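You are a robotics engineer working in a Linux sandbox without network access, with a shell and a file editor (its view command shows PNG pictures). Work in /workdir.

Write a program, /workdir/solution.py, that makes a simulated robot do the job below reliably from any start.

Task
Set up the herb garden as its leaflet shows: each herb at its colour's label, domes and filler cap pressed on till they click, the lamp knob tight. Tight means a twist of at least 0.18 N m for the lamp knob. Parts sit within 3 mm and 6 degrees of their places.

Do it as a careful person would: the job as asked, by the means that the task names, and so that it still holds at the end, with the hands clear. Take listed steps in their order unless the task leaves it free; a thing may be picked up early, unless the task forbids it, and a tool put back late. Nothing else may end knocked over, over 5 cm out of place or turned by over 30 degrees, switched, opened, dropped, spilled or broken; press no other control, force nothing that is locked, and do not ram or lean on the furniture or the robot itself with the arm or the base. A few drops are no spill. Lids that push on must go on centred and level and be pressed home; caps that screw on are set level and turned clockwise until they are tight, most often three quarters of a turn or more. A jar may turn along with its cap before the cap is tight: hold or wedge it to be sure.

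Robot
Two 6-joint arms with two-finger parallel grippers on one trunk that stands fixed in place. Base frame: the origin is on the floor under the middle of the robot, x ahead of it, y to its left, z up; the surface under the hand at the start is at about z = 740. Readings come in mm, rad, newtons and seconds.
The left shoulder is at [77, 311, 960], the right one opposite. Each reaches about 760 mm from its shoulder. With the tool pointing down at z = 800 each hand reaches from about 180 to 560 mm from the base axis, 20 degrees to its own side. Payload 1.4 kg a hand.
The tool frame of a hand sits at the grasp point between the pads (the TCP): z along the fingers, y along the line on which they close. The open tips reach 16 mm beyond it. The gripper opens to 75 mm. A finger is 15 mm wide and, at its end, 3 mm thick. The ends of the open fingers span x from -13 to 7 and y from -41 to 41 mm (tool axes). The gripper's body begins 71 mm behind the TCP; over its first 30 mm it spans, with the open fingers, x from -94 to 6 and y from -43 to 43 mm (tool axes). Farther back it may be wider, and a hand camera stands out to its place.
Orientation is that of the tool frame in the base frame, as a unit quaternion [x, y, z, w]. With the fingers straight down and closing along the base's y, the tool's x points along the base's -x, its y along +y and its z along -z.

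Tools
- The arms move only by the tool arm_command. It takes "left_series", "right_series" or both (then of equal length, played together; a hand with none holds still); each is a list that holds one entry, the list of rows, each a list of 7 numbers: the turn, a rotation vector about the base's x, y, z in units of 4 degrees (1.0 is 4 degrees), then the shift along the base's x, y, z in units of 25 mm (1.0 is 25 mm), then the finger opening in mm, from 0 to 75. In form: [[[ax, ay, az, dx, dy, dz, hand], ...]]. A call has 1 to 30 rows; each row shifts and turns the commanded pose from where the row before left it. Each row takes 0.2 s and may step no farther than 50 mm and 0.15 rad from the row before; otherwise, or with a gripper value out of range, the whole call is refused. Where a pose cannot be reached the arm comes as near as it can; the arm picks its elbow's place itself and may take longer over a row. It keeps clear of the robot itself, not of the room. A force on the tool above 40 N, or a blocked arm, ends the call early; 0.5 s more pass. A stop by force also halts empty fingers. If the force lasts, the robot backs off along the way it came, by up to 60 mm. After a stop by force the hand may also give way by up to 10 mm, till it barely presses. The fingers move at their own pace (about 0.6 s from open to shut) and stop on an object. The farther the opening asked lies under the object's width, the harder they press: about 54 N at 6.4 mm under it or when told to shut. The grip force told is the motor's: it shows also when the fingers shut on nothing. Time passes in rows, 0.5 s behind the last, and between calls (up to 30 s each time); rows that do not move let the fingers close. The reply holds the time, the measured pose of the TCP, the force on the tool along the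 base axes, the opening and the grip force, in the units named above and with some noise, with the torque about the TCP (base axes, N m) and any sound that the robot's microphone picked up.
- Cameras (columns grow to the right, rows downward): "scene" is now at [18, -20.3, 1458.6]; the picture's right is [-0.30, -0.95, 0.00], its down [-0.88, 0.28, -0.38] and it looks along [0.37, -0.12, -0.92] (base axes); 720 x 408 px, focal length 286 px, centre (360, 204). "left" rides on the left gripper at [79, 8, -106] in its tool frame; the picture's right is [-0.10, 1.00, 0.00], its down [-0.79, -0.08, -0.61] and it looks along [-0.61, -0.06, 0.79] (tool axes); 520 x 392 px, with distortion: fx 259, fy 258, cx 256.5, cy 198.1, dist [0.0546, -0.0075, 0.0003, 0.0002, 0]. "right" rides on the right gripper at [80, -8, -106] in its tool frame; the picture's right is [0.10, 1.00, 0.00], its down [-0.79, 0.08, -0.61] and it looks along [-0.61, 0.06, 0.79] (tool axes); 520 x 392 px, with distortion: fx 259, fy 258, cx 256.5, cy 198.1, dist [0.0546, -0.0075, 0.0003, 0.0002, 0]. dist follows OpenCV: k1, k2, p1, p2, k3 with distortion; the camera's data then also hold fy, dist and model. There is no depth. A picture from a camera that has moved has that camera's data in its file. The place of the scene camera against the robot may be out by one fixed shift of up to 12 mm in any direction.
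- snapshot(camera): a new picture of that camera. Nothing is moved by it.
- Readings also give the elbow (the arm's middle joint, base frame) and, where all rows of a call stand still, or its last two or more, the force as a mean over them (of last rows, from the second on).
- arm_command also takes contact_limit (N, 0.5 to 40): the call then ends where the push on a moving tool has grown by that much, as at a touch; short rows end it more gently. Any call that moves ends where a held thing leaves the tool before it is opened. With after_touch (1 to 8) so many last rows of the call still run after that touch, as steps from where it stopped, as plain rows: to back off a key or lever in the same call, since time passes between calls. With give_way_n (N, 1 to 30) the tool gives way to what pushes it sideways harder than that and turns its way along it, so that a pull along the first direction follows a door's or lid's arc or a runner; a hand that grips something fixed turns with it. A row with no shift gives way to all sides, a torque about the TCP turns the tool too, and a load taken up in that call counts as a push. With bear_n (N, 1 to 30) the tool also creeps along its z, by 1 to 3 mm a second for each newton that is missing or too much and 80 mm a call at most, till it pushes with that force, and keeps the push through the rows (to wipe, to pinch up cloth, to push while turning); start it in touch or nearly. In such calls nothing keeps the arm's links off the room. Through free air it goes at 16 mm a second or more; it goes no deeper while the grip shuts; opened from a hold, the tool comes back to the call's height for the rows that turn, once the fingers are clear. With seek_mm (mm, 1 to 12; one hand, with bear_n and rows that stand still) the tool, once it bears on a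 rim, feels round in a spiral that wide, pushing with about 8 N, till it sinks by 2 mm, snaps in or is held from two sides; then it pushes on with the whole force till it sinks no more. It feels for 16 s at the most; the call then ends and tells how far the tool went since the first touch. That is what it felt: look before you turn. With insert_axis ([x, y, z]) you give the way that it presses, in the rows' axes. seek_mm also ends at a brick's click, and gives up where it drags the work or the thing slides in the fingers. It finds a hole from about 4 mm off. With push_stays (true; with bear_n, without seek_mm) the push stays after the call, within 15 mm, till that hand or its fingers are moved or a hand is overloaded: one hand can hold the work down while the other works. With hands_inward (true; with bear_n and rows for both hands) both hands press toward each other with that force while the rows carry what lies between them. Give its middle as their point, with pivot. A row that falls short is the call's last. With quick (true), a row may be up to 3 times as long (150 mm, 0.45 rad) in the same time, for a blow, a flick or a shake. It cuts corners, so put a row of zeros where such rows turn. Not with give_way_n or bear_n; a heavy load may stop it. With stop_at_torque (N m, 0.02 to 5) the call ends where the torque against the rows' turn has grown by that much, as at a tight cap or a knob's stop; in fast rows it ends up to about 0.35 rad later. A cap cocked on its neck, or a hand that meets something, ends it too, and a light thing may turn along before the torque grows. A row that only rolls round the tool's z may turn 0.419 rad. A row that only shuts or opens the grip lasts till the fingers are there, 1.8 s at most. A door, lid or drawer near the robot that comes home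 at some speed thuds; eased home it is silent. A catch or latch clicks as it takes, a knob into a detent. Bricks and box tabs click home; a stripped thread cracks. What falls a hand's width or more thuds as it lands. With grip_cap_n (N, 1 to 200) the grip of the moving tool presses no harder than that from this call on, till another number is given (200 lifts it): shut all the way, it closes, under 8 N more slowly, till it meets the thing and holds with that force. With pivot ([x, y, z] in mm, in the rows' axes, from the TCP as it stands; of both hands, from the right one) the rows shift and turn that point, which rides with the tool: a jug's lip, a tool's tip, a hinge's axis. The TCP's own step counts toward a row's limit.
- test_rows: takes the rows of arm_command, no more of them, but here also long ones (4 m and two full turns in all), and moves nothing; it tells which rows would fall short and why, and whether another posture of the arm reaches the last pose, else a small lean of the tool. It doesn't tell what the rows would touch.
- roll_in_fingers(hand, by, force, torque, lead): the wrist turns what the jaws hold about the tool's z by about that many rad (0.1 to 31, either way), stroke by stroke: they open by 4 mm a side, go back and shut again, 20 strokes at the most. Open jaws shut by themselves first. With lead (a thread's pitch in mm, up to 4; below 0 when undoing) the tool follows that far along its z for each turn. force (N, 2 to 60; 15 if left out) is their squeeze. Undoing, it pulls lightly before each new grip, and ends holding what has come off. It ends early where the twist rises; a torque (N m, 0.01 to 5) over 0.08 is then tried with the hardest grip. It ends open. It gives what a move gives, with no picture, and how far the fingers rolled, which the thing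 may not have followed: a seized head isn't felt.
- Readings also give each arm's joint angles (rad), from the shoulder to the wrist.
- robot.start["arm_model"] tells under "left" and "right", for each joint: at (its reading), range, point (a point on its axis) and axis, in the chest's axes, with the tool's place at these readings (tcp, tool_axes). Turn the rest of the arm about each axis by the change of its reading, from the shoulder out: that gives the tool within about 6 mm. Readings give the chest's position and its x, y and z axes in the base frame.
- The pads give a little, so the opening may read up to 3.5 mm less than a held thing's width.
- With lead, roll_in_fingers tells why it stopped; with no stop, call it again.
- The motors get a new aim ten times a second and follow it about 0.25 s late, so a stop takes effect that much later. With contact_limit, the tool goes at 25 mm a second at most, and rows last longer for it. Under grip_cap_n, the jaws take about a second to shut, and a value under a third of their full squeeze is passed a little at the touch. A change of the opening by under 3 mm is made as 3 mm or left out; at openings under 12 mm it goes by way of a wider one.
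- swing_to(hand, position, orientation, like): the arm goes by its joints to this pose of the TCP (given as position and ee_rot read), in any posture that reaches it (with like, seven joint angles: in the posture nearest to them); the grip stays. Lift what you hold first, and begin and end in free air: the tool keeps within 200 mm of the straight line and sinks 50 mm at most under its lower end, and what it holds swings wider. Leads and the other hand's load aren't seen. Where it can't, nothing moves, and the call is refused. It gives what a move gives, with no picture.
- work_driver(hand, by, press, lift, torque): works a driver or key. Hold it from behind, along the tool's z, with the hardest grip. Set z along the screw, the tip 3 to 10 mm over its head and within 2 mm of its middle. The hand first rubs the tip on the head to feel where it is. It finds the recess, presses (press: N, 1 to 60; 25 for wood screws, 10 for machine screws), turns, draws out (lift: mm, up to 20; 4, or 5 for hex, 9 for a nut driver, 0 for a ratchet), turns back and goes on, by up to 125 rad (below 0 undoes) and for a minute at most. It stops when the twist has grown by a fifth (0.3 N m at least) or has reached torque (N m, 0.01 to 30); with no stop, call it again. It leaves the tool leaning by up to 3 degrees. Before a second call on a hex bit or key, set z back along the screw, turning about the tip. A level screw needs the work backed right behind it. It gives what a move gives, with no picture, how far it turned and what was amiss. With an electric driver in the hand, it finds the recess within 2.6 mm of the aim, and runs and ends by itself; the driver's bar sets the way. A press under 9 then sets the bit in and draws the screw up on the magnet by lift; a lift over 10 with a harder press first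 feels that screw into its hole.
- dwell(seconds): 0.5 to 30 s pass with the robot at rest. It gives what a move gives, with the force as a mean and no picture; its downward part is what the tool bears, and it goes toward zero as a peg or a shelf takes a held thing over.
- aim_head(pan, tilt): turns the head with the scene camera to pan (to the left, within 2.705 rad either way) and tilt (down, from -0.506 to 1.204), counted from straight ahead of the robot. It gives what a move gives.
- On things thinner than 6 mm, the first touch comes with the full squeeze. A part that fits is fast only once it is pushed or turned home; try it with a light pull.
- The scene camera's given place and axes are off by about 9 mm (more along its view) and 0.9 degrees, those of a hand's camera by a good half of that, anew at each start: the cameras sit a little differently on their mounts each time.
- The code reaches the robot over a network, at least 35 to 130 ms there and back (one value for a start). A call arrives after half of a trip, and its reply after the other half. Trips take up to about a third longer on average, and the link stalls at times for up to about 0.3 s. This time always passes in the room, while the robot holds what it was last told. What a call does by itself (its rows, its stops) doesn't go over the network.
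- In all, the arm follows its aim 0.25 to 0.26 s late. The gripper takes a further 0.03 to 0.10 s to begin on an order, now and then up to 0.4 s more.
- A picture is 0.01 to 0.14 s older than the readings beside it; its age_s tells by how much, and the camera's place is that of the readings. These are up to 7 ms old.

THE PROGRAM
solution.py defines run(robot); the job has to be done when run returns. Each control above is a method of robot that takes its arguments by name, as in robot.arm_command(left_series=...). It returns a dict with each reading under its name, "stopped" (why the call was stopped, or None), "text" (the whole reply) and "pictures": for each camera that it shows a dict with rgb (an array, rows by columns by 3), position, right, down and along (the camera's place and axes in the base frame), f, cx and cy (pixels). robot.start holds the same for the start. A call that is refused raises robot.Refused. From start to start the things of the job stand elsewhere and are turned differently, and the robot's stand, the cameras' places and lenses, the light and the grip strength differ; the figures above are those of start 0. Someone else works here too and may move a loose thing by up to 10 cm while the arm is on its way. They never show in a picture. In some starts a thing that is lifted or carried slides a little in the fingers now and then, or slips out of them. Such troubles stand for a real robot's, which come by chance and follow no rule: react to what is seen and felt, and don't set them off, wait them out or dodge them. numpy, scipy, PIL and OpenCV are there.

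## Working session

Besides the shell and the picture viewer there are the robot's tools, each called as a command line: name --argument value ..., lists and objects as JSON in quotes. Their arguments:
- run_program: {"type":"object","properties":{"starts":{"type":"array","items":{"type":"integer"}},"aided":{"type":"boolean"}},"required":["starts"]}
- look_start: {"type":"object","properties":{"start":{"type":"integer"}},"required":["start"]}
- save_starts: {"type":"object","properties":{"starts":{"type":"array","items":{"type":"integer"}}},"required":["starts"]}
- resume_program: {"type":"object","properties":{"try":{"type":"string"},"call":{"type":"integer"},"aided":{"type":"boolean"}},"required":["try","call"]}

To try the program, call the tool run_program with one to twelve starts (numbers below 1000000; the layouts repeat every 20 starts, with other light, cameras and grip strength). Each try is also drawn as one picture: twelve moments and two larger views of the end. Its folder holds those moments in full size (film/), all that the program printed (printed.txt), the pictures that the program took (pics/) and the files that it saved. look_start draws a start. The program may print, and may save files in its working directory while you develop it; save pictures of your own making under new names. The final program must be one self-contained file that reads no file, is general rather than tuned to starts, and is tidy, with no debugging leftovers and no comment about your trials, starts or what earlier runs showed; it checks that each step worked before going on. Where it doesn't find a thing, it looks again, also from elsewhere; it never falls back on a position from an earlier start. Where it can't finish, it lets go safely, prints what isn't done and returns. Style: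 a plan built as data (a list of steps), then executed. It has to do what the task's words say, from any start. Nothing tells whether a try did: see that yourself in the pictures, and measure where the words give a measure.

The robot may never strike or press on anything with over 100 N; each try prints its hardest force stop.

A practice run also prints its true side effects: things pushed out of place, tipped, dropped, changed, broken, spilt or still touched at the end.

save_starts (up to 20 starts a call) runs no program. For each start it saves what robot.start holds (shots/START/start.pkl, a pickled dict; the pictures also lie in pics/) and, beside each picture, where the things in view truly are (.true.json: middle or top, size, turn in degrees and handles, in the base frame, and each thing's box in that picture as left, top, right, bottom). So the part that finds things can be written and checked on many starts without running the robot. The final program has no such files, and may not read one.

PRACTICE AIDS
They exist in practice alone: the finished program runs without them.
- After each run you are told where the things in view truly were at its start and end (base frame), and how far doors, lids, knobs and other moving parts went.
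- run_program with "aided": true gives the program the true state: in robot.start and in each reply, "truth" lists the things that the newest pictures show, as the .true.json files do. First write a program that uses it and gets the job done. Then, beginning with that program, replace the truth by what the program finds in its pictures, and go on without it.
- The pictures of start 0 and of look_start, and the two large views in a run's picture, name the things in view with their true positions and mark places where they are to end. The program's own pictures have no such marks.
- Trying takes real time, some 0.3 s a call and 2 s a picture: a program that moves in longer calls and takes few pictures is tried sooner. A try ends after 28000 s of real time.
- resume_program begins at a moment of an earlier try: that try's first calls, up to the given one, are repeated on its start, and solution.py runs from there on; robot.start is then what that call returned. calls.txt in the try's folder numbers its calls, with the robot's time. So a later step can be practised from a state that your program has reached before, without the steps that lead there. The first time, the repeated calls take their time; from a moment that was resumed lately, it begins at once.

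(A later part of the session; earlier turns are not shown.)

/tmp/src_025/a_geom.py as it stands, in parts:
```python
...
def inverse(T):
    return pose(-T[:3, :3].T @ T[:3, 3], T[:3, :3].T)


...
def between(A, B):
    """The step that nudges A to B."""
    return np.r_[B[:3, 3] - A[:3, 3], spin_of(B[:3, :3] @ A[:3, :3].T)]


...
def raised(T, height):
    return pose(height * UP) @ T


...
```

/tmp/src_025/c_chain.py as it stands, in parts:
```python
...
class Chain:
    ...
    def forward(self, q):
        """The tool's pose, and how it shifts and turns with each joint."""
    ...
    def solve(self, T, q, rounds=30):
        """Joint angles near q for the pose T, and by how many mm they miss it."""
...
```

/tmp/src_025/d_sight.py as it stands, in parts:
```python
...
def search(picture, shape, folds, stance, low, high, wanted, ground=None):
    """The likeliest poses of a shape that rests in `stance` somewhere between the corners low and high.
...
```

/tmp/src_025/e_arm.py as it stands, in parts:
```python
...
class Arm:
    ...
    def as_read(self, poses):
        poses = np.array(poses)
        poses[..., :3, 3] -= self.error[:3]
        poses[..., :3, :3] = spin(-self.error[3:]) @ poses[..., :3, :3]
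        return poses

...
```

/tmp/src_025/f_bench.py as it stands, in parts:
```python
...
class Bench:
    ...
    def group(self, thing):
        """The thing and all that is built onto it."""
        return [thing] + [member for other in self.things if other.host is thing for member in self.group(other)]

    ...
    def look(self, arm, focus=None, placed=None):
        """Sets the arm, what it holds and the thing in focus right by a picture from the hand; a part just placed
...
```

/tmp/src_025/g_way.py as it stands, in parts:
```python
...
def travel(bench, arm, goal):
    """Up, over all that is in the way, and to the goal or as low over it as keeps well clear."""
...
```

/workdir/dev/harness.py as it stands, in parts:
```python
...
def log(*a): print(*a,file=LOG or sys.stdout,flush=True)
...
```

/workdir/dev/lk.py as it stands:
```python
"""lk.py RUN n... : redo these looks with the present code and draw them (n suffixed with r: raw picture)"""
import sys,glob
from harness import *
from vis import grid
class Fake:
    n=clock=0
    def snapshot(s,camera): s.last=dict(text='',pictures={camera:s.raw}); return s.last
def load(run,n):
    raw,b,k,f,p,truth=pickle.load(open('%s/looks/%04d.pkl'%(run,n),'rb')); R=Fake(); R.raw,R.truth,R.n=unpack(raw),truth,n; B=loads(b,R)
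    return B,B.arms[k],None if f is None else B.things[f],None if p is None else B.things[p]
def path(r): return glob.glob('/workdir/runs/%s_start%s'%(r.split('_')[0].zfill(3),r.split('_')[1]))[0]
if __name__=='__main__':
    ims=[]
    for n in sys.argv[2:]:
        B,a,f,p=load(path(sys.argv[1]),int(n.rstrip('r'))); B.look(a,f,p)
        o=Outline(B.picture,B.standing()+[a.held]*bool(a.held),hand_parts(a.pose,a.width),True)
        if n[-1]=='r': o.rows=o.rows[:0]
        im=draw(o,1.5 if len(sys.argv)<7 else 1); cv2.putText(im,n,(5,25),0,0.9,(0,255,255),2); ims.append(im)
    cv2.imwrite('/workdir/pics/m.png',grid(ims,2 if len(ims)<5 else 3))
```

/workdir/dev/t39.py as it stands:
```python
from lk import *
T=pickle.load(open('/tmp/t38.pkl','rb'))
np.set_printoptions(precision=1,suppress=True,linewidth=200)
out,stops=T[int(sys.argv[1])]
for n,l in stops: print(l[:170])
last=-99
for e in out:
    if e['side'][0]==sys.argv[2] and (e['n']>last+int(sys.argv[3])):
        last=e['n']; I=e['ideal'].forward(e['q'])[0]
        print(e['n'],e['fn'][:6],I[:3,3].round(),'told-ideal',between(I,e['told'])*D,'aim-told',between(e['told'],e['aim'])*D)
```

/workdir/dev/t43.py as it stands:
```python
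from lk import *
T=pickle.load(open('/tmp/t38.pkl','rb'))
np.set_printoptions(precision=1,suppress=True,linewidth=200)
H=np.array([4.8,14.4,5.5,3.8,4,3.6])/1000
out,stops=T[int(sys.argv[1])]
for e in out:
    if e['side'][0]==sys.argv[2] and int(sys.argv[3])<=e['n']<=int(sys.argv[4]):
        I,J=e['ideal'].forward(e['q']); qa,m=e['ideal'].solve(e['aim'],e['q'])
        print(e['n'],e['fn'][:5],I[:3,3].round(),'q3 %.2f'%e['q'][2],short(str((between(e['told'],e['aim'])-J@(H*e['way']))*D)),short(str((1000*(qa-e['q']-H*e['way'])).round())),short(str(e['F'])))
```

```bash
cd /workdir/dev; python t39.py 5 l 0 | awk '$1>=308 && $1<=370'; python t43.py 5 l 310 370; sed -n 309,316p ../runs/025_start5/calls.txt;  python - <<'E'
from lk import *
T=pickle.load(open('/tmp/t38.pkl','rb'))
for s in T:
    for e in T[s][0]:
        d=between(e['ideal'].forward(e['q'])[0],e['told'])
        if np.linalg.norm(d[:3])>3.5 or e['q'][2]<0.45: print(s,e['n'],e['fn'],e['side'],d*D,'%.2f'%e['q'][2])
E
```

```text
308 take [411. 109. 819.] told-ideal [ 0.4  1.1 -0.1 -0.1  0.   0.1] aim-told [-1.3  1.7 -4.6  0.4  0.5 -0.3]
310 take [412. 110. 817.] told-ideal [ 0.4  1.   0.1 -0.   0.   0.1] aim-told [-1.9  1.4 -3.5  0.5  0.4  0.1]
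313 insert [ 425. -102.  913.] told-ideal [ 0.  -1.2  0.7 -0.2 -0.1 -0.1] aim-told [ 0.2 -0.3 -1.8  0.3 -0.2 -0.1]
315 put_do [510.  20. 837.] told-ideal [ 1.4  0.7  0.7 -0.2 -0.1  0.2] aim-told [ 0.2  0.9 -6.4  0.2  0.3  0.1]
317 put_do [511.  20. 822.] told-ideal [ 0.8  0.9  0.5 -0.1 -0.   0.1] aim-told [-0.5  2.9 -5.4  0.5  0.1 -0.1]
319 put_do [512.  18. 822.] told-ideal [-0.1 -0.7  0.8 -0.1 -0.1 -0.1] aim-told [ 0.4 -1.4  8.8 -0.5 -0.9 -0.4]
323 put_do [510.  16. 843.] told-ideal [-0.3 -0.4  0.8 -0.1 -0.1 -0. ] aim-told [ 2.6 -2.3 12.7 -0.5 -0.9 -0.2]
331 take [514.  16. 847.] told-ideal [-0.6 -0.8 -0.1 -0.1  0.1 -0.1] aim-told [-1.   0.  -4.4  0.5  0.4  0.1]
335 take [511.  17. 818.] told-ideal [-0.8 -0.7 -0.5  0.   0.1 -0.1] aim-told [-0.4 -0.9 -3.3  0.1  0.4 -0.2]
337 take [510.  17. 818.] told-ideal [-0.3 -0.7 -0.3 -0.1  0.   0. ] aim-told [-0.3 -0.8 -3.5  0.3  0.3 -0.2]
340 insert [ 431. -102.  919.] told-ideal [-1.5 -0.5 -0.5  0.1  0.3 -0.1] aim-told [-2.5  0.1 -6.7  0.5  0.6 -0.6]
342 put_do [512.  16. 832.] told-ideal [ 0.9  0.9  0.9 -0.1 -0.1  0.2] aim-told [-0.1  3.2 -5.5  0.4  0.2  0.5]
344 put_do [513.  18. 824.] told-ideal [ 0.5  0.9  0.4 -0.  -0.   0.1] aim-told [ 2.2  1.2  4.9 -0.5 -0.9 -0.2]
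346 put_do [512.  19. 821.] told-ideal [ 0.5  0.5  1.  -0.1 -0.1  0.1] aim-told [ 4.4  0.6  8.3 -0.6 -1.  -0.1]
350 put_do [513.  18. 842.] told-ideal [ 0.9  1.1  0.9 -0.1 -0.1  0.2] aim-told [ 3.3 -0.1 10.8 -0.6 -1.1 -0. ]
358 take [518.  13. 849.] told-ideal [-0.7 -1.   0.2 -0.1 -0.  -0.1] aim-told [-0.6  0.7 -6.9  0.5  0.3  0.1]
362 take [517.  16. 820.] told-ideal [-0.6 -0.5 -0.5 -0.   0.  -0.1] aim-told [-0.3  0.2 -4.4  0.4  0.2 -0. ]
364 take [517.  15. 819.] told-ideal [-0.1  0.1  0.1 -0.  -0.   0. ] aim-told [-1.3  0.6 -4.2  0.4  0.5 -0. ]
367 insert [ 428. -101.  915.] told-ideal [ 0.1 -0.8  0.7 -0.2 -0.1 -0. ] aim-told [-1.7 -1.5 -3.4  0.4  0.1 -0.2]
370 insert [ 429. -105.  898.] told-ideal [-0.1 -0.4  0.9 -0.1 -0.1 -0.1] aim-told [-0.4 -2.9  8.5 -1.  -0.9 -0.7]
310 take [412. 110. 817.] q3 1.93 [0.4 -1.4 3.2 0.2 -0.4 0.1] [3 -8 -2 5 7 3] [-1.2 0.8 0.5]
313 inser [ 425. -102.  913.] q3 0.50 [2.2 0.7 4.3 -0.4 -0.5 -0.1] [-2 -9 0 -6 0 -5] [-5.2 5.5 -2.2]
315 put_d [510.  20. 837.] q3 1.05 [1.2 -2.1 2.4 -0.1 -0.5 0.1] [1 -2 -6 -4 4 4] [-2.4 1.6 1.3]
317 put_d [511.  20. 822.] q3 1.08 [0 -1.4 3.4 -0.3 -0.6 -0.2] [0 -13 11 -10 0 -1] [-0.1 -1.3 0.8]
319 put_d [512.  18. 822.] q3 1.08 [1 1.8 2.9 0 -0.4 0.2] [-2 -13 10 -6 2 -0] [1.6 -1.5 -0.8]
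323 put_d [510.  16. 843.] q3 1.06 [2.3 1.5 3.8 0.1 -0.2 0.3] [-3 -1 -15 13 3 1] [-0.1 -0.6 -1.7]
331 take [514.  16. 847.] q3 0.99 [0.9 1.2 1.6 0 -0.2 0.1] [-1 -3 0 1 0 -1] [-3.7 3.1 0.6]
335 take [511.  17. 818.] q3 1.07 [2.4 1.3 2.6 0 -0.4 0] [-2 -2 -4 1 2 -4] [-3.9 2.7 -1.2]
337 take [510.  17. 818.] q3 1.07 [2.5 1.4 2.4 0.1 -0.5 -0] [-2 -2 -4 -1 4 -4] [-2.7 2.4 -0.1]
340 inser [ 431. -102.  919.] q3 0.38 [0.2 1.7 -0.5 0 0 -0.1] [-1 -20 43 -18 -4 -2] [-4 4.6 -1.3]
342 put_d [512.  16. 832.] q3 1.00 [0.3 -0.7 3.3 -0.2 -0.5 -0] [-1 -14 11 -10 1 1] [0.5 -1.1 0.2]
344 put_d [513.  18. 824.] q3 1.04 [0.1 0.1 -1 0 -0.4 -0.2] [-1 -7 17 -17 2 -4] [3.3 -2.5 0.2]
346 put_d [512.  19. 821.] q3 1.06 [2.2 -0.5 2.3 -0.1 -0.5 -0.1] [-2 -3 -6 -2 0 -3] [3.2 -2.4 -0.8]
350 put_d [513.  18. 842.] q3 1.02 [0.3 -0.7 1.9 0 -0.4 -0] [-1 -7 3 -4 3 -0] [-0.2 -0.1 -0.9]
358 take [518.  13. 849.] q3 0.93 [1.3 1.9 -0.9 0 -0.2 0.1] [-2 -4 10 -10 1 -1] [-4.4 3.4 0.3]
362 take [517.  16. 820.] q3 1.03 [3 0.5 4.5 -0.2 -0.5 -0] [-2 -4 -7 2 0 -4] [-0.1 -0.5 0.7]
364 take [517.  15. 819.] q3 1.03 [2.1 0.9 4.7 -0.2 -0.2 -0] [-4 -6 -7 7 -3 -4] [0.1 0.9 0.5]
367 inser [ 428. -101.  915.] q3 0.49 [0.2 -0.5 2.7 -0.2 -0.3 -0.2] [1 -8 4 -7 -1 -3] [-4.4 4.9 -1.6]
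370 inser [ 429. -105.  898.] q3 0.61 [1.5 -0.3 2.3 -0.4 -0.5 -0.2] [-1 -15 19 -19 0 -5] [0.2 0.1 -0.7]
309 459.6 s arm_command
310 459.7 s snapshot
311 461.9 s arm_command
312 466.8 s arm_command
313 466.9 s snapshot
314 474.9 s arm_command
315 475.0 s snapshot
316 477.5 s arm_command
2 664 screw right [ 2.8 -0.4  2.1  0.2 -0.3 -0.1] 0.84
5 340 insert left [-1.5 -0.5 -0.5  0.1  0.3 -0.1] 0.38
8 220 insert left [-1.4 -0.5 -0.6  0.1  0.1 -0.1] 0.42
8 609 insert left [-0.7 -0.7 -0.3  0.1 -0.  -0.1] 0.43
```

```bash
cd /workdir/dev; python lk.py 25_5 313 340 367 310 | cut -c1-220
```

```text
313 0s <module> l tcp[431 -87 906] y-30 t17 fix[-0.6 0.5 -0.2 0 0 -0] w24.4 0.10 | tank 0.14/561 d[0.9 -1.9 0.7] | dill 0.64/128 rel[31.6 -48.6 93.3] E:dil[9.1 -8.3 13.3]
340 0s <module> l tcp[439 -87 911] y-45 t18 fix[0.5 0.3 -0.2 0.1 0 0] w24.6 0.11 | tank 0.09/510 d[-1.4 -0.4 -0.7] | dill 0.70/126 rel[41.9 -51.4 100.5] E:dil[18.9 -17.4 23.5]
367 0s <module> l tcp[433 -85 905] y-30 t18 fix[-2 2.9 -2.8 0.3 0.1 -0.1] w24.4 0.87 | tank 0.84/563 d[0.9 1.2 -0.2] | dill 0.84/125 rel[34.2 -47.8 93.3] E:dil[1.3 -1.1 -0.7]
310 0s <module> l tcp[413 117 813] y-15 t18 fix[0 0.4 0.2 0 0 0] w24.4 0.87 | dill 0.83/103 d[0.2 -0.1 0] E:dil[0.4 0.9 -0]
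```

View /workdir/pics/m.png

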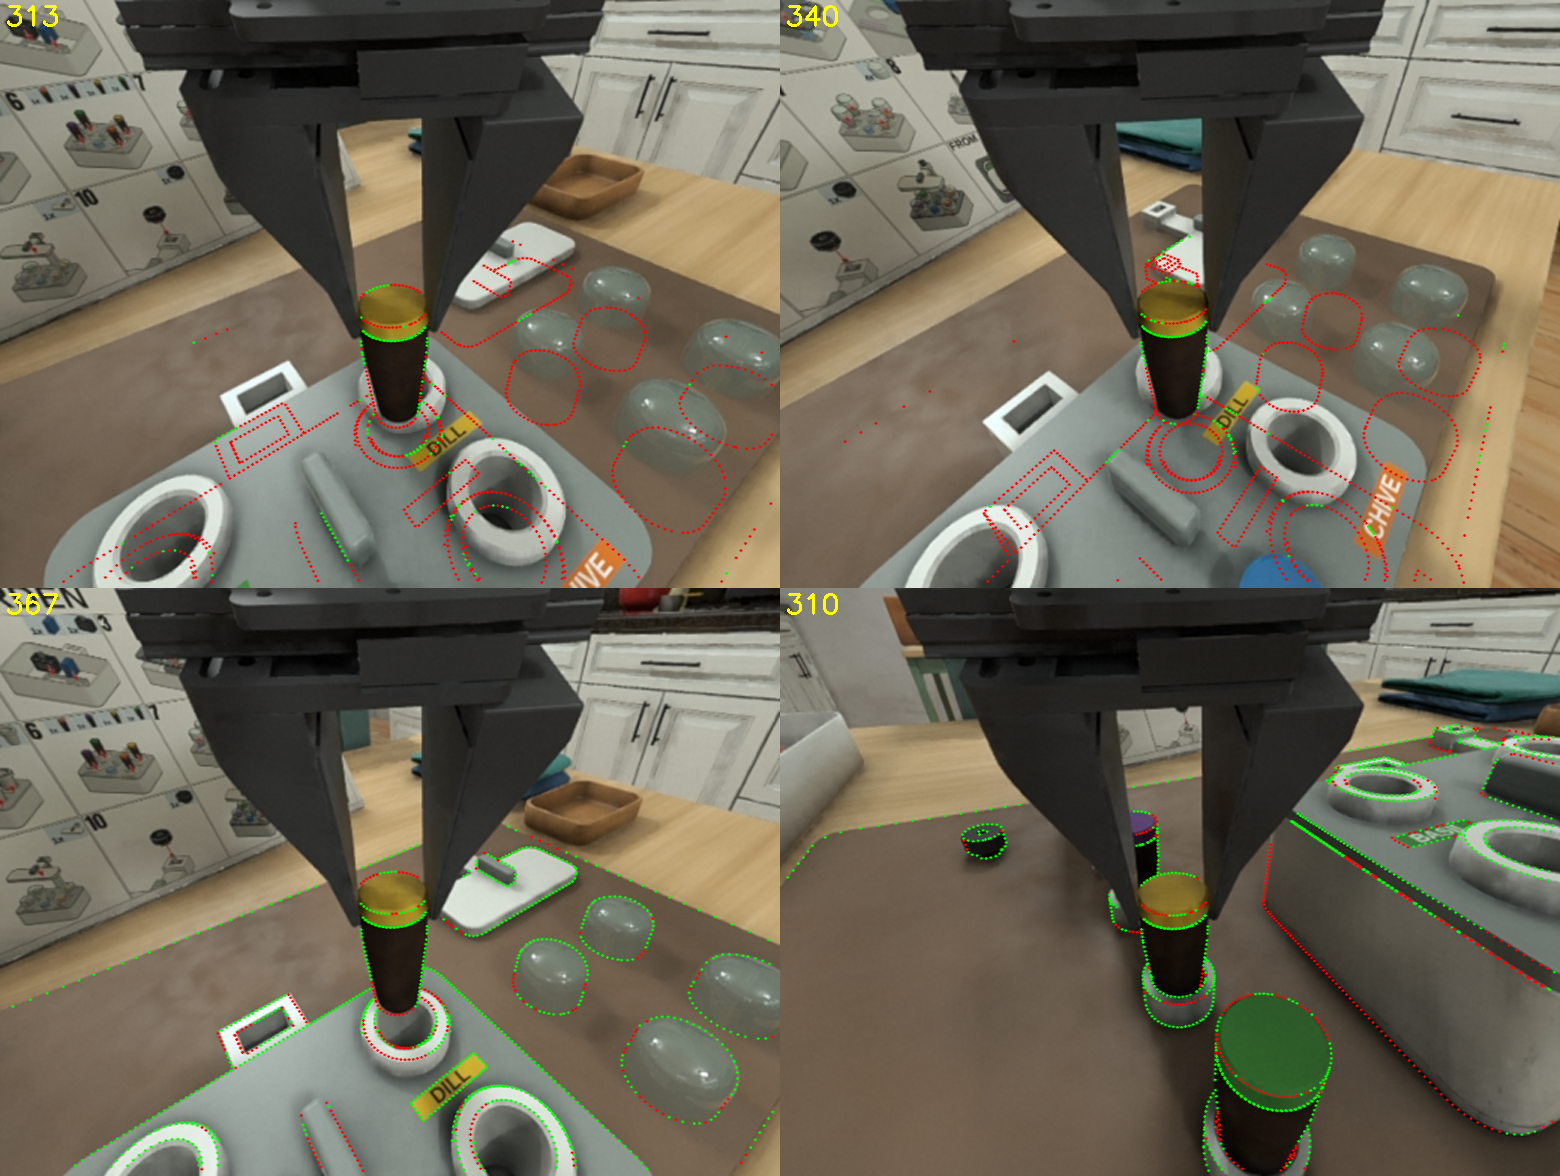

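```bash
cd /workdir/dev; python - <<'E'
from lk import *
np.set_printoptions(precision=3,suppress=True,linewidth=200)
for n in(313,340,367,370,373):
    B,a,f,p=load(path('25_5'),n); print(n,a.q,a.force,a.torque,'flaw',a.ideal.rest-a.chain.rest)
T=pickle.load(open('/tmp/t38.pkl','rb'))
import re
rows=[]
for s in T:
    L={int(l.split()[0]):l for l in open(path('25_%d'%s)+'/log.txt') if re.match(r'\d+ \d+s',l)}
    for e in T[s][0]:
        fx=np.array(re.search(r'fix\[([^\]]*)\]',L[e['n']]).group(1).split(),float)
        rows.append((s,e['n'],e['side']=='left',*e['q'],*fx))
        if abs(e['q'][3])>1.36 or np.linalg.norm(fx[:3])>7: print(s,e['n'],e['fn'],e['side'][0],e['q'],fx)
rows=np.array(rows); print(rows[:,3:9].min(0),rows[:,3:9].max(0))
E
```

```text
313 [0.832 1.058 0.499 1.215 1.655 0.342] [-5.2  5.5 -2.2] [-0.06 -0.01  0.02] flaw [-0.012  0.009 -0.011  0.09   0.005 -0.043]
340 [0.822 1.107 0.382 1.258 1.583 0.082] [-4.   4.6 -1.3] [-0.02 -0.02  0.06] flaw [-0.012  0.009 -0.011  0.091  0.005 -0.042]
367 [0.829 1.057 0.494 1.21  1.661 0.342] [-4.4  4.9 -1.6] [-0.05 -0.04  0.02] flaw [-0.011  0.008 -0.01   0.09   0.005 -0.041]
370 [0.831 1.034 0.611 1.11  1.658 0.339] [ 0.2  0.1 -0.7] [ 0.03  0.02 -0.02] flaw [-0.011  0.008 -0.011  0.091  0.005 -0.041]
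373 [0.831 0.999 0.675 1.073 1.655 0.339] [ 2.1 -1.4 -1.1] [ 0.    0.01 -0.01] flaw [-0.011  0.008 -0.011  0.091  0.005 -0.041]
0 453 insert r [0.68  1.085 0.562 1.4   1.618 0.396] [ 0.  -0.3 -1.7  0.   0.1 -0. ]
0 595 insert r [0.616 0.732 0.799 1.475 1.655 0.585] [-0.5  0.3  0.4  0.1  0.  -0.1]
0 598 insert r [0.612 0.772 0.867 1.422 1.655 0.578] [-0.1 -0.2 -0.3 -0.2  0.   0. ]
0 601 insert r [0.613 0.767 0.881 1.4   1.651 0.572] [ 0.1  0.3  0.3  0.  -0.1  0. ]
0 603 insert r [0.613 0.767 0.887 1.398 1.655 0.578] [-0.2  0.3  0.1  0.1  0.   0. ]
0 611 fit_in r [0.609 0.769 0.85  1.414 1.653 0.586] [-0.4  0.5  0.4  0.   0.   0. ]
0 673 screw r [ 0.48   0.828  0.7    1.374  1.133 -1.047] [ 0.3 -0.1  0.  -0.8  0.  -0. ]
0 725 screw r [0.64  0.923 0.653 1.403 2.022 1.112] [0.3 0.2 0.6 0.3 0.  0.1]
0 748 screw r [0.637 0.921 0.66  1.408 2.015 1.108] [ 0.3 -0.4  0.   0.2  0.1 -0.1]
0 776 screw r [0.637 0.943 0.627 1.426 2.01  1.11 ] [ 0.2 -0.5  0.   0.1  0.1 -0. ]
0 805 screw r [0.665 1.024 0.456 1.543 2.099 1.121] [-0.1 -0.5 -1.1  0.1  0.1  0.1]
0 820 screw r [ 0.464  0.889  0.712  1.361  1.093 -1.051] [-0.1 -0.3 -0.8 -0.2  0.  -0.1]
2 260 insert l [0.885 1.039 0.555 1.375 1.623 0.389] [ 0.3  0.6 -1.9  0.3  0.   0. ]
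2 610 insert r [0.619 0.692 0.864 1.424 1.643 0.635] [-0.1 -0.2  1.1  0.1 -0.1 -0.1]
2 655 screw r [ 0.467  0.844  0.656  1.421  1.099 -1.138] [ 0.4  0.1  0.2 -0.5  0.  -0.1]
2 676 screw r [0.663 0.879 0.716 1.389 2.079 1.265] [-0.1 -0.3 -0.4  0.   0.1  0. ]
2 692 screw r [0.654 0.893 0.696 1.4   2.05  1.26 ] [ 0.2 -0.3 -0.1  0.1  0.   0. ]
2 708 screw r [0.651 0.912 0.658 1.422 2.045 1.264] [ 0.3 -0.6 -0.9  0.   0.1 -0.1]
2 724 screw r [0.647 0.907 0.67  1.415 2.036 1.255] [ 0.  -0.5 -0.4  0.   0.1  0. ]
2 741 screw r [0.649 0.894 0.696 1.4   2.026 1.257] [ 0.  -0.7 -0.6  0.   0.1  0. ]
2 755 screw r [ 0.445  0.919  0.665  1.414  1.034 -1.145] [ 0.6  0.2  0.   0.  -0.1 -0. ]
2 758 screw r [ 0.455  0.921  0.682  1.403  1.042 -1.148] [-0.3  0.2 -0.5 -0.1  0.1  0.1]
4 451 insert r [0.687 1.06  0.606 1.379 1.649 0.414] [-1.2  0.6 -1.4 -0.4  0.2 -0. ]
4 614 insert r [0.625 0.722 0.805 1.466 1.677 0.576] [-0.2  0.8  0.3  0.1  0.  -0. ]
4 617 insert r [0.623 0.748 0.918 1.372 1.682 0.574] [-0.2  0.4 -0.1  0.   0.   0. ]
4 620 insert r [0.62  0.756 0.904 1.382 1.688 0.585] [-0.2 -0.2 -0.7 -0.1  0.1 -0.1]
4 623 insert r [0.618 0.756 0.902 1.382 1.684 0.595] [ 0.   0.3  0.3  0.  -0.1  0. ]
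4 629 insert r [0.611 0.767 0.876 1.398 1.689 0.618] [ 0.5 -0.6 -0.6 -0.1  0.  -0. ]
4 632 insert r [0.615 0.763 0.887 1.384 1.682 0.599] [ 0.2  0.1  0.3  0.   0.  -0. ]
4 634 insert r [0.616 0.76  0.895 1.384 1.681 0.581] [ 0.3 -0.2 -0.5  0.   0.  -0.1]
4 642 fit_in r [0.621 0.741 0.895 1.389 1.681 0.578] [-0.7 -0.2 -0.1  0.   0.1 -0. ]
4 675 screw r [ 0.483  0.859  0.634  1.436  1.138 -1.15 ] [-0.9  0.2 -0.7 -0.5 -0.1 -0. ]
4 715 screw r [0.652 0.907 0.681 1.388 2.065 1.126] [ 0.8  0.7  0.6  0.3 -0.1  0. ]
4 722 screw r [ 0.468  0.886  0.721  1.367  1.107 -1.154] [ 0.   0.1  0.7  0.  -0.1  0. ]
4 725 screw r [ 0.465  0.896  0.7    1.37   1.101 -1.157] [-0.6  0.2 -0.9 -0.2  0.1 -0. ]
4 732 screw r [ 0.47   0.895  0.684  1.389  1.105 -1.159] [ 0.   0.4  0.9  0.  -0.1 -0. ]
4 735 screw r [ 0.468  0.915  0.677  1.393  1.103 -1.157] [-0.2 -0.5 -1.4 -0.2  0.1  0. ]
4 742 screw r [ 0.471  0.891  0.71   1.367  1.119 -1.15 ] [ 0.3 -0.4  0.5  0.  -0.1 -0.1]
4 747 screw r [ 0.475  0.907  0.672  1.395  1.125 -1.147] [-0.3  0.   0.1  0.   0.  -0. ]
4 752 screw r [ 0.482  0.916  0.658  1.398  1.133 -1.147] [ 0.1 -0.1  0.2 -0.1 -0.1 -0. ]
4 756 screw r [0.666 1.02  0.466 1.525 2.1   1.145] [ 0.1 -0.8 -1.1  0.2  0.2 -0. ]
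4 758 screw r [ 0.48   0.907  0.677  1.393  1.126 -1.147] [-0.2  0.3  0.8 -0.2 -0.2  0. ]
4 760 screw r [ 0.468  0.926  0.642  1.412  1.107 -1.154] [-0.1  0.  -0.7 -0.1  0.  -0. ]
4 765 screw r [ 0.47   0.917  0.661  1.4    1.107 -1.155] [-0.2  0.2  0.3  0.  -0.1  0.1]
4 770 screw r [ 0.475  0.91   0.675  1.389  1.113 -1.143] [-0.3  0.2  0.6 -0.2  0.1  0. ]
4 773 screw r [ 0.468  0.894  0.698  1.377  1.101 -1.155] [-0.3 -0.1 -0.7 -0.1  0.   0. ]
4 777 screw r [0.656 0.959 0.583 1.459 2.083 1.129] [ 0.5 -0.9 -0.1  0.3  0.1 -0. ]
4 779 screw r [ 0.475  0.886  0.719  1.363  1.126 -1.15 ] [-0.3  0.3  0.4 -0.1 -0.1  0. ]
4 784 screw r [ 0.473  0.893  0.707  1.368  1.113 -1.15 ] [-0.1  0.2  0.5 -0.1 -0.1 -0. ]
4 789 screw r [ 0.47   0.91   0.679  1.391  1.101 -1.152] [-0.3  0.2 -0.7  0.  -0.1 -0.1]
4 793 screw r [0.656 1.013 0.485 1.513 2.064 1.126] [-0.1 -0.9 -1.5  0.1  0.  -0. ]
4 795 screw r [ 0.471  0.928  0.656  1.401  1.115 -1.155] [-0.4  0.4 -0.5 -0.1 -0.1  0.1]
4 803 screw r [ 0.457  0.938  0.614  1.44   1.08  -1.159] [ 0.2 -0.4 -0.2 -0.1 -0.1 -0.1]
4 806 screw r [ 0.461  0.924  0.637  1.426  1.084 -1.157] [ 0.1  0.2 -0.3  0.   0.  -0. ]
5 45 take l [ 0.633  1.154  0.593  1.107  1.265 -0.85 ] [3.2 7.5 0.7 0.2 0.7 0.2]
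5 326 glance r [ 0.679  0.95   0.756  1.456  1.59  -0.442] [ 0.5 -1.1 -2.2 -0.4 -0.3  0.5]
5 353 glance r [ 0.682  0.966  0.737  1.473  1.579 -0.435] [-1.  -1.2 -1.  -0.1 -0.4 -0.1]
5 507 insert r [0.68  1.074 0.562 1.395 1.621 0.45 ] [ 0.3  0.3 -2.1 -0.2  0.  -0. ]
5 777 insert r [0.605 0.738 0.794 1.473 1.643 0.59 ] [-0.3  0.8  0.9  0.2 -0.1 -0. ]
5 780 insert r [0.612 0.765 0.894 1.389 1.653 0.592] [-0.2  0.2 -0.9 -0.1  0.1  0.1]
5 783 insert r [0.613 0.764 0.892 1.386 1.651 0.586] [ 0.2 -0.2 -0.1  0.  -0.1 -0.1]
5 786 insert r [0.613 0.753 0.899 1.391 1.653 0.592] [-0.3 -0.2 -0.7  0.   0.1 -0. ]
5 794 fit_in r [0.614 0.753 0.883 1.391 1.651 0.59 ] [-1.   0.6 -0.3 -0.1  0.1  0.1]
5 828 screw r [ 0.488  0.833  0.672  1.381  1.162 -0.998] [-0.1  0.7  0.2 -1.  -0.1  0.1]
5 898 screw r [0.628 0.896 0.686 1.372 2.006 1.138] [ 0.4  0.1 -0.2  0.2  0.1  0. ]
5 914 screw r [0.632 0.901 0.674 1.381 2.004 1.143] [ 0.7 -0.6 -0.7  0.2  0.1 -0.1]
5 930 screw r [0.626 0.926 0.63  1.408 1.995 1.136] [ 0.1 -0.2 -1.1  0.1  0.1  0.1]
6 328 insert l [0.611 0.914 0.768 1.363 1.569 0.337] [-0.1  0.6 -0.5  0.   0.1  0.1]
6 582 insert r [0.612 0.699 0.848 1.44  1.629 0.572] [-0.2  0.5  0.8  0.1 -0.1 -0. ]
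6 585 insert r [0.613 0.734 0.937 1.365 1.635 0.567] [ 0.1  0.   0.7  0.1 -0.2 -0. ]
6 601 fit_in r [0.613 0.734 0.887 1.384 1.635 0.56 ] [-0.4  0.9 -0.2  0.   0.2  0.1]
6 627 screw r [ 0.471  0.87   0.609  1.459  1.091 -1.176] [ 0.2 -0.5 -0.7 -0.7  0.  -0.1]
6 682 screw r [ 0.461  0.882  0.723  1.374  1.054 -1.182] [ 0.1  0.4  0.2 -0.2 -0.2  0. ]
6 687 screw r [ 0.456  0.886  0.714  1.372  1.042 -1.182] [ 0.1  0.   0.3 -0.1  0.  -0.1]
6 693 screw r [ 0.454  0.896  0.696  1.388  1.042 -1.183] [-0.2  0.6  0.  -0.1  0.   0. ]
6 705 screw r [ 0.456  0.887  0.712  1.379  1.042 -1.183] [-0.2 -0.1 -0.4 -0.1  0.1 -0. ]
6 710 screw r [ 0.452  0.891  0.707  1.379  1.038 -1.183] [-0.4  0.4  0.3 -0.2  0.   0.1]
6 726 screw r [ 0.451  0.9    0.705  1.382  1.028 -1.187] [-0.1  0.2 -0.4 -0.1 -0.2 -0.1]
6 734 screw r [ 0.447  0.924  0.628  1.429  1.028 -1.185] [ 0.4 -0.2 -0.4 -0.1  0.  -0.1]
6 737 screw r [ 0.447  0.926  0.642  1.426  1.023 -1.19 ] [-0.1  0.3  0.5  0.  -0.1  0.1]
7 285 insert l [0.888 1.034 0.564 1.403 1.604 0.321] [ 0.3  0.6 -1.5  0.3  0.  -0. ]
7 622 fit_in l [0.736 0.811 1.044 0.859 1.903 0.639] [-4.9  0.7 -7.1  0.5  1.4 -0.4]
7 654 insert r [0.628 0.678 0.871 1.424 1.637 0.667] [-0.8  0.   0.3 -0.1  0.1  0. ]
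7 822 screw r [ 0.463  0.915  0.531  1.531  1.045 -1.201] [ 0.9  0.4 -0.4 -0.7 -0.2  0.1]
7 824 screw r [ 0.454  0.851  0.759  1.368  1.025 -1.211] [0.3 0.2 0.5 0.  0.1 0.1]
7 830 screw r [ 0.456  0.851  0.764  1.372  1.037 -1.206] [ 0.9 -0.3 -0.1 -0.5 -0.1 -0. ]
7 836 screw r [ 0.459  0.851  0.759  1.368  1.042 -1.211] [ 0.1  0.5 -0.1 -0.2 -0.1  0. ]
7 843 screw r [ 0.463  0.851  0.761  1.367  1.035 -1.206] [-0.1  0.3 -0.2 -0.3 -0.2 -0. ]
7 846 screw r [ 0.455  0.851  0.742  1.388  1.019 -1.215] [0.5 0.3 0.  0.  0.  0.1]
7 852 screw r [ 0.454  0.87   0.73   1.389  1.023 -1.216] [ 0.4  0.1  0.1 -0.3 -0.1  0. ]
7 858 screw r [ 0.452  0.877  0.717  1.398  1.021 -1.216] [-0.2  0.2  0.  -0.3 -0.1 -0. ]
7 867 screw r [ 0.458  0.882  0.7    1.408  1.022 -1.21 ] [-0.6 -0.1 -0.2 -0.3 -0.1 -0.1]
7 870 screw r [ 0.451  0.882  0.667  1.435  1.011 -1.216] [ 0.1  0.2  0.4  0.1 -0.2  0. ]
7 872 screw r [ 0.451  0.896  0.527  1.506  1.016 -1.098] [ 0.1 -0.7 -0.5 -0.2  0.1 -0.1]
7 970 screw r [ 0.447  0.872  0.721  1.363  1.011 -1.101] [ 0.1  0.2  0.   0.   0.  -0. ]
7 972 screw r [ 0.444  0.905  0.51   1.508  1.    -1.103] [-0.2  0.   0.3  0.   0.   0.1]
7 975 screw r [ 0.444  0.898  0.691  1.382  1.    -1.101] [0.  0.3 0.1 0.  0.  0.1]
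7 978 screw r [ 0.444  0.898  0.693  1.379  1.    -1.103] [ 0.   0.1  0.1  0.   0.  -0. ]
7 985 screw r [ 0.441  0.891  0.71   1.367  1.009 -1.1  ] [-0.3  0.1 -0.6 -0.1 -0.1  0. ]
7 988 screw r [ 0.441  0.917  0.667  1.403  1.004 -1.101] [0.3 0.4 0.3 0.1 0.  0. ]
8 584 insert r [0.6   0.731 0.812 1.463 1.618 0.667] [-0.4  0.3  0.7  0.1 -0.1 -0. ]
8 587 insert r [0.597 0.751 0.913 1.382 1.621 0.661] [ 0.   0.2 -0.1  0.   0.  -0. ]
8 597 fit_in r [0.594 0.769 0.862 1.412 1.625 0.66 ] [ 1.1 -0.2  0.4 -0.1  0.1  0.1]
8 659 screw r [ 0.445  0.88   0.723  1.374  1.049 -1.094] [-0.4  0.5 -0.4 -0.4 -0.1 -0. ]
8 670 screw r [ 0.445  0.894  0.698  1.391  1.044 -1.096] [-0.1  0.2 -0.1 -0.2 -0.1 -0.1]
8 676 screw r [ 0.451  0.893  0.712  1.381  1.052 -1.084] [ 0.7  0.1 -0.1 -0.3 -0.2 -0.1]
8 681 screw r [ 0.445  0.893  0.716  1.381  1.038 -1.094] [ 0.5  0.3  0.2 -0.2 -0.1 -0. ]
8 686 screw r [ 0.444  0.917  0.668  1.408  1.037 -1.091] [-0.2 -0.1 -0.1 -0.3  0.  -0.1]
8 692 screw r [ 0.451  0.88   0.731  1.363  1.049 -1.087] [-0.1  0.   0.1 -0.3 -0.1 -0.1]
8 697 screw r [ 0.449  0.898  0.702  1.388  1.045 -1.087] [ 0.4  0.1  0.2 -0.2 -0.1 -0.1]
8 702 screw r [ 0.444  0.898  0.707  1.377  1.035 -1.089] [-0.3  0.   0.  -0.2  0.1 -0. ]
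8 708 screw r [ 0.452  0.882  0.737  1.363  1.049 -1.084] [ 0.2  0.1  0.5 -0.2 -0.1 -0.1]
8 713 screw r [ 0.445  0.889  0.724  1.367  1.037 -1.093] [-0.5  0.2 -0.5 -0.2 -0.2 -0.1]
8 718 screw r [ 0.444  0.919  0.672  1.41   1.03  -1.086] [ 0.   0.1 -0.6 -0.2 -0.2 -0.1]
8 726 screw r [ 0.434  0.966  0.585  1.473  1.012 -1.103] [ 0.4 -0.3 -0.1 -0.1 -0.2 -0.2]
9 321 insert l [0.621 0.947 0.709 1.381 1.614 0.347] [-0.6  0.4 -0.7  0.   0.   0.1]
9 501 insert r [0.668 1.106 0.513 1.428 1.625 0.475] [-0.1  0.4 -1.  -0.1  0.  -0. ]
9 643 fit_in l [0.726 0.889 0.887 0.956 1.95  0.667] [-4.6  2.4 -6.4  1.1  1.3 -0.3]
9 654 insert r [0.597 0.764 0.737 1.504 1.649 0.637] [-0.4  0.4  0.8  0.2  0.   0. ]
9 657 insert r [0.6   0.776 0.876 1.4   1.653 0.635] [ 0.3 -0.2 -0.7 -0.1  0.  -0. ]
9 660 insert r [0.6   0.777 0.864 1.407 1.653 0.637] [ 0.2  0.3 -0.2  0.   0.   0. ]
9 662 insert r [0.599 0.774 0.887 1.391 1.653 0.639] [-0.2  0.3  0.4  0.   0.   0.1]
9 665 insert r [0.597 0.784 0.845 1.419 1.653 0.635] [-0.3 -0.2 -0.5 -0.1  0.1 -0. ]
9 667 insert r [0.597 0.779 0.866 1.393 1.653 0.635] [ 0.  -0.1  0.   0.   0.   0. ]
9 671 insert r [0.6   0.76  0.885 1.401 1.655 0.639] [-0.4  0.3  0.2  0.   0.   0. ]
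9 674 insert r [0.602 0.772 0.869 1.41  1.655 0.634] [ 0.4 -0.2  0.1  0.  -0.1 -0.1]
9 682 fit_in r [0.597 0.77  0.84  1.421 1.651 0.646] [ 0.8 -0.3  0.1  0.1  0.1  0. ]
9 734 screw r [ 0.469  0.849  0.654  1.396  1.147 -0.988] [ 0.3  0.3 -0.4 -0.9  0.2  0.1]
9 768 screw r [0.626 0.901 0.677 1.382 2.018 1.171] [ 0.2 -0.2 -0.4  0.2  0.2  0. ]
9 786 screw r [0.628 0.917 0.644 1.395 2.02  1.175] [ 0.4 -0.2  0.   0.3  0.2  0. ]
9 836 screw r [0.621 0.931 0.642 1.401 2.001 1.164] [ 0.  -0.3 -1.3  0.1  0.2  0. ]
10 594 insert r [0.633 0.711 0.829 1.442 1.679 0.644] [-0.5  0.6  0.7  0.2  0.  -0. ]
10 611 fit_in r [0.639 0.73  0.902 1.372 1.679 0.642] [ 0.4 -0.1 -0.5 -0.1  0.2  0. ]
10 643 screw r [ 0.495  0.854  0.632  1.428  1.15  -1.117] [ 0.7  0.2  0.5 -0.9 -0.2 -0.1]
10 746 screw r [ 0.474  0.895  0.707  1.389  1.086 -1.124] [ 0.3 -0.1  0.2 -0.1 -0.1 -0.1]
10 749 screw r [ 0.474  0.898  0.705  1.377  1.087 -1.127] [ 0.1  0.1 -0.4 -0.1 -0.1  0. ]
11 65 put_down r [0.484 1.244 0.707 0.789 1.798 0.501] [ 0.9 -7.7 -3.1 -0.4  0.   0.2]
12 573 insert r [0.654 0.738 0.768 1.48  1.698 0.545] [-0.5  0.6  0.6  0.1  0.  -0. ]
12 620 screw r [ 0.501  0.879  0.564  1.48   1.125 -1.323] [-1.4 -0.1  0.3 -0.7  0.1 -0. ]
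12 680 screw r [0.684 0.88  0.721 1.361 2.093 1.196] [ 0.2 -0.4  0.5  0.1  0.  -0. ]
12 720 screw r [0.679 0.887 0.71  1.365 2.079 1.192] [ 0.  -0.3 -0.4  0.1 -0.1 -0. ]
13 246 insert l [0.904 1.081 0.475 1.395 1.637 0.328] [ 0.3  0.8 -0.7  0.2 -0.1  0.1]
13 435 insert r [0.672 1.092 0.555 1.407 1.62  0.457] [-0.4  0.2 -2.1 -0.4  0.1 -0.1]
13 636 insert r [0.611 0.734 0.796 1.473 1.643 0.641] [-1.   0.3  0.2  0.   0.1  0. ]
13 639 insert r [0.605 0.755 0.899 1.391 1.646 0.644] [ 0.3  0.3  0.   0.  -0.1 -0. ]
13 642 insert r [0.605 0.749 0.904 1.395 1.642 0.639] [-0.4  0.  -0.4 -0.1  0.   0.1]
13 645 insert r [0.604 0.755 0.888 1.398 1.644 0.642] [-0.5  0.2 -0.6 -0.1  0.1  0.1]
13 653 fit_in r [0.601 0.736 0.883 1.395 1.643 0.639] [ 0.3 -0.1  0.1  0.   0.  -0.1]
13 694 screw r [ 0.466  0.845  0.66   1.4    1.125 -1.009] [ 0.8  0.8 -0.5 -0.5  0.2  0.1]
13 743 screw r [0.63  0.887 0.71  1.363 2.001 1.148] [-0.2 -0.9 -1.   0.1  0.2  0. ]
13 760 screw r [0.633 0.922 0.646 1.408 2.01  1.152] [ 0.  -0.8 -0.5  0.1  0.2 -0. ]
13 769 screw r [ 0.463  0.895  0.703  1.367  1.099 -1.007] [ 0.1  0.4  0.7 -0.1  0.1  0.1]
13 774 screw r [ 0.461  0.896  0.7    1.367  1.093 -1.011] [0.4 0.2 0.9 0.  0.  0. ]
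13 778 screw r [0.635 0.934 0.623 1.422 2.01  1.147] [-0.5 -1.  -1.1  0.   0.3 -0. ]
13 794 screw r [0.63  0.948 0.599 1.44  1.997 1.143] [ 0.1 -0.4 -1.1  0.2  0.  -0. ]
[-0.043  0.2    0.382  0.094  0.675 -1.339] [1.106 1.291 2.419 1.543 2.151 1.97 ]
```

```bash
cd /workdir/dev; python - <<'E'
from lk import *
for n in(305,308,310,313,315,340,367,370):
    B,a,f,p=load(path('25_5'),n); r=B.robot.raw; print(n,r.get('age_s'),[k for k in r if k not in('rgb',)] if n==305 else '',[e['centre'] for e in B.robot.truth if 'dill' in e['name']])
np.set_printoptions(precision=2,suppress=True,linewidth=200)
for n0,g in((310,313),(337,340),(364,367)):
    B,a,f,p=load(path('25_5'),n0); B.look(a,f,p); B2,a2,_,_=load(path('25_5'),g)
    a.held=f; a.grasp=inverse(a.pose)@f.pose; a.q=a.chain.solve(a.as_read([raised(a.pose,24)]),a.q)[0][0]
    def glide(poses):
        q,m=a.chain.solve(a.as_read(poses),a.q)
        for T,qq in list(zip(poses,q))[-6:]: print(T[:3,3].round(),qq)
    a.glide=glide; travel(B,a,a2.pose); print()
E
sed -n '337,341p;364,368p' ../runs/025_start5/calls.txt
```

```text
305 0.083 ['position', 'right', 'down', 'along', 'f', 'cx', 'cy', 'fy', 'dist', 'model', 'age_s'] [[417.0, 118.0, 777.0]]
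308 0.077  [[417.0, 118.0, 777.0]]
310 0.1  [[417.0, 118.0, 777.0]]
313 0.074  [[425.0, -78.0, 857.0]]
315 0.072  [[515.0, 30.0, 797.0]]
340 0.073  [[423.0, -71.0, 854.0]]
367 0.089  [[435.0, -83.0, 871.0]]
370 0.073  [[438.0, -89.0, 854.0]]
310 0s <module> l tcp[413 117 813] y-15 t18 fix[-0.04 0.38 0.24 0.04 -0.01 0.03] w24.4 0.87 | dill 0.83/103 d[0.24 -0.1 0] E:dil[0.36 0.9 -0]
[428. -51. 915.] [0.79 0.82 0.91 1.04 1.66 0.34]
[430. -63. 915.] [0.8  0.89 0.79 1.09 1.66 0.34]
[431. -73. 915.] [0.81 0.95 0.67 1.15 1.66 0.34]
[431. -80. 914.] [0.82 1.   0.58 1.19 1.66 0.34]
[432. -84. 911.] [0.83 1.03 0.54 1.2  1.66 0.34]
[432. -88. 908.] [0.83 1.06 0.49 1.22 1.66 0.34]

337 0s <module> l tcp[513 27 811] y-15 t18 fix[0.33 -0.32 0.26 -0.06 -0.02 0.03] w24.6 0.80 | dill 0.73/121 d[0.09 -0.52 0] E:dil[0.55 -0.26 0]
[457. -60. 903.] [0.76 0.98 0.67 1.1  1.6  0.14]
[451. -68. 908.] [0.78 1.   0.6  1.14 1.6  0.12]
[447. -75. 911.] [0.79 1.02 0.55 1.17 1.59 0.11]
[443. -80. 911.] [0.81 1.04 0.52 1.19 1.59 0.1 ]
[441. -84. 911.] [0.82 1.06 0.48 1.21 1.59 0.09]
[439. -88. 912.] [0.82 0.93 0.73 1.03 1.59 0.08]

P  moved dill 0.47 [np.float64(0.77), np.float64(0.84), np.float64(0.84)] [1.47 -0.22 -0]
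364 0s <module> l tcp[520 25 812] y-15 t18 fix[0.51 0.49 0.31 -0.02 -0.07 0.07] w24.4 0.78 | dill 0.82/117 d[1.6 -0.01 -0] E:dil[1.21 -1.04 -0]
[462. -52. 901.] [0.74 0.96 0.71 1.09 1.66 0.34]
[454. -63. 904.] [0.77 0.98 0.66 1.12 1.66 0.34]
[447. -71. 909.] [0.79 1.01 0.59 1.16 1.66 0.34]
[442. -78. 910.] [0.81 1.02 0.55 1.18 1.66 0.34]
[438. -83. 910.] [0.82 1.04 0.52 1.2  1.66 0.34]
[435. -88. 910.] [0.83 1.05 0.5  1.21 1.66 0.34]

337 519.4 s snapshot
338 521.5 s arm_command
339 525.8 s arm_command
340 525.9 s snapshot
341 533.7 s arm_command
364 577.1 s snapshot
365 579.8 s arm_command
366 583.7 s arm_command
367 583.8 s snapshot
368 585.4 s arm_command
```

```bash
cd /workdir; ls; wc -l src/*.py; ls runs | tail -15
```

```text
dev
pics
runs
shots
solution.py
src
start0
tab.py
  329 src/a_geom.py
  135 src/b_kit.py
   64 src/c_chain.py
  241 src/d_sight.py
  158 src/e_arm.py
  239 src/f_bench.py
  189 src/g_way.py
  236 src/h_skills.py
  106 src/h_trouble.py
  159 src/i_job.py
 1856 total
024_start3
024_start4
024_start5
025_start0
025_start10
025_start11
025_start12
025_start13
025_start2
025_start4
025_start5
025_start6
025_start7
025_start8
025_start9
```

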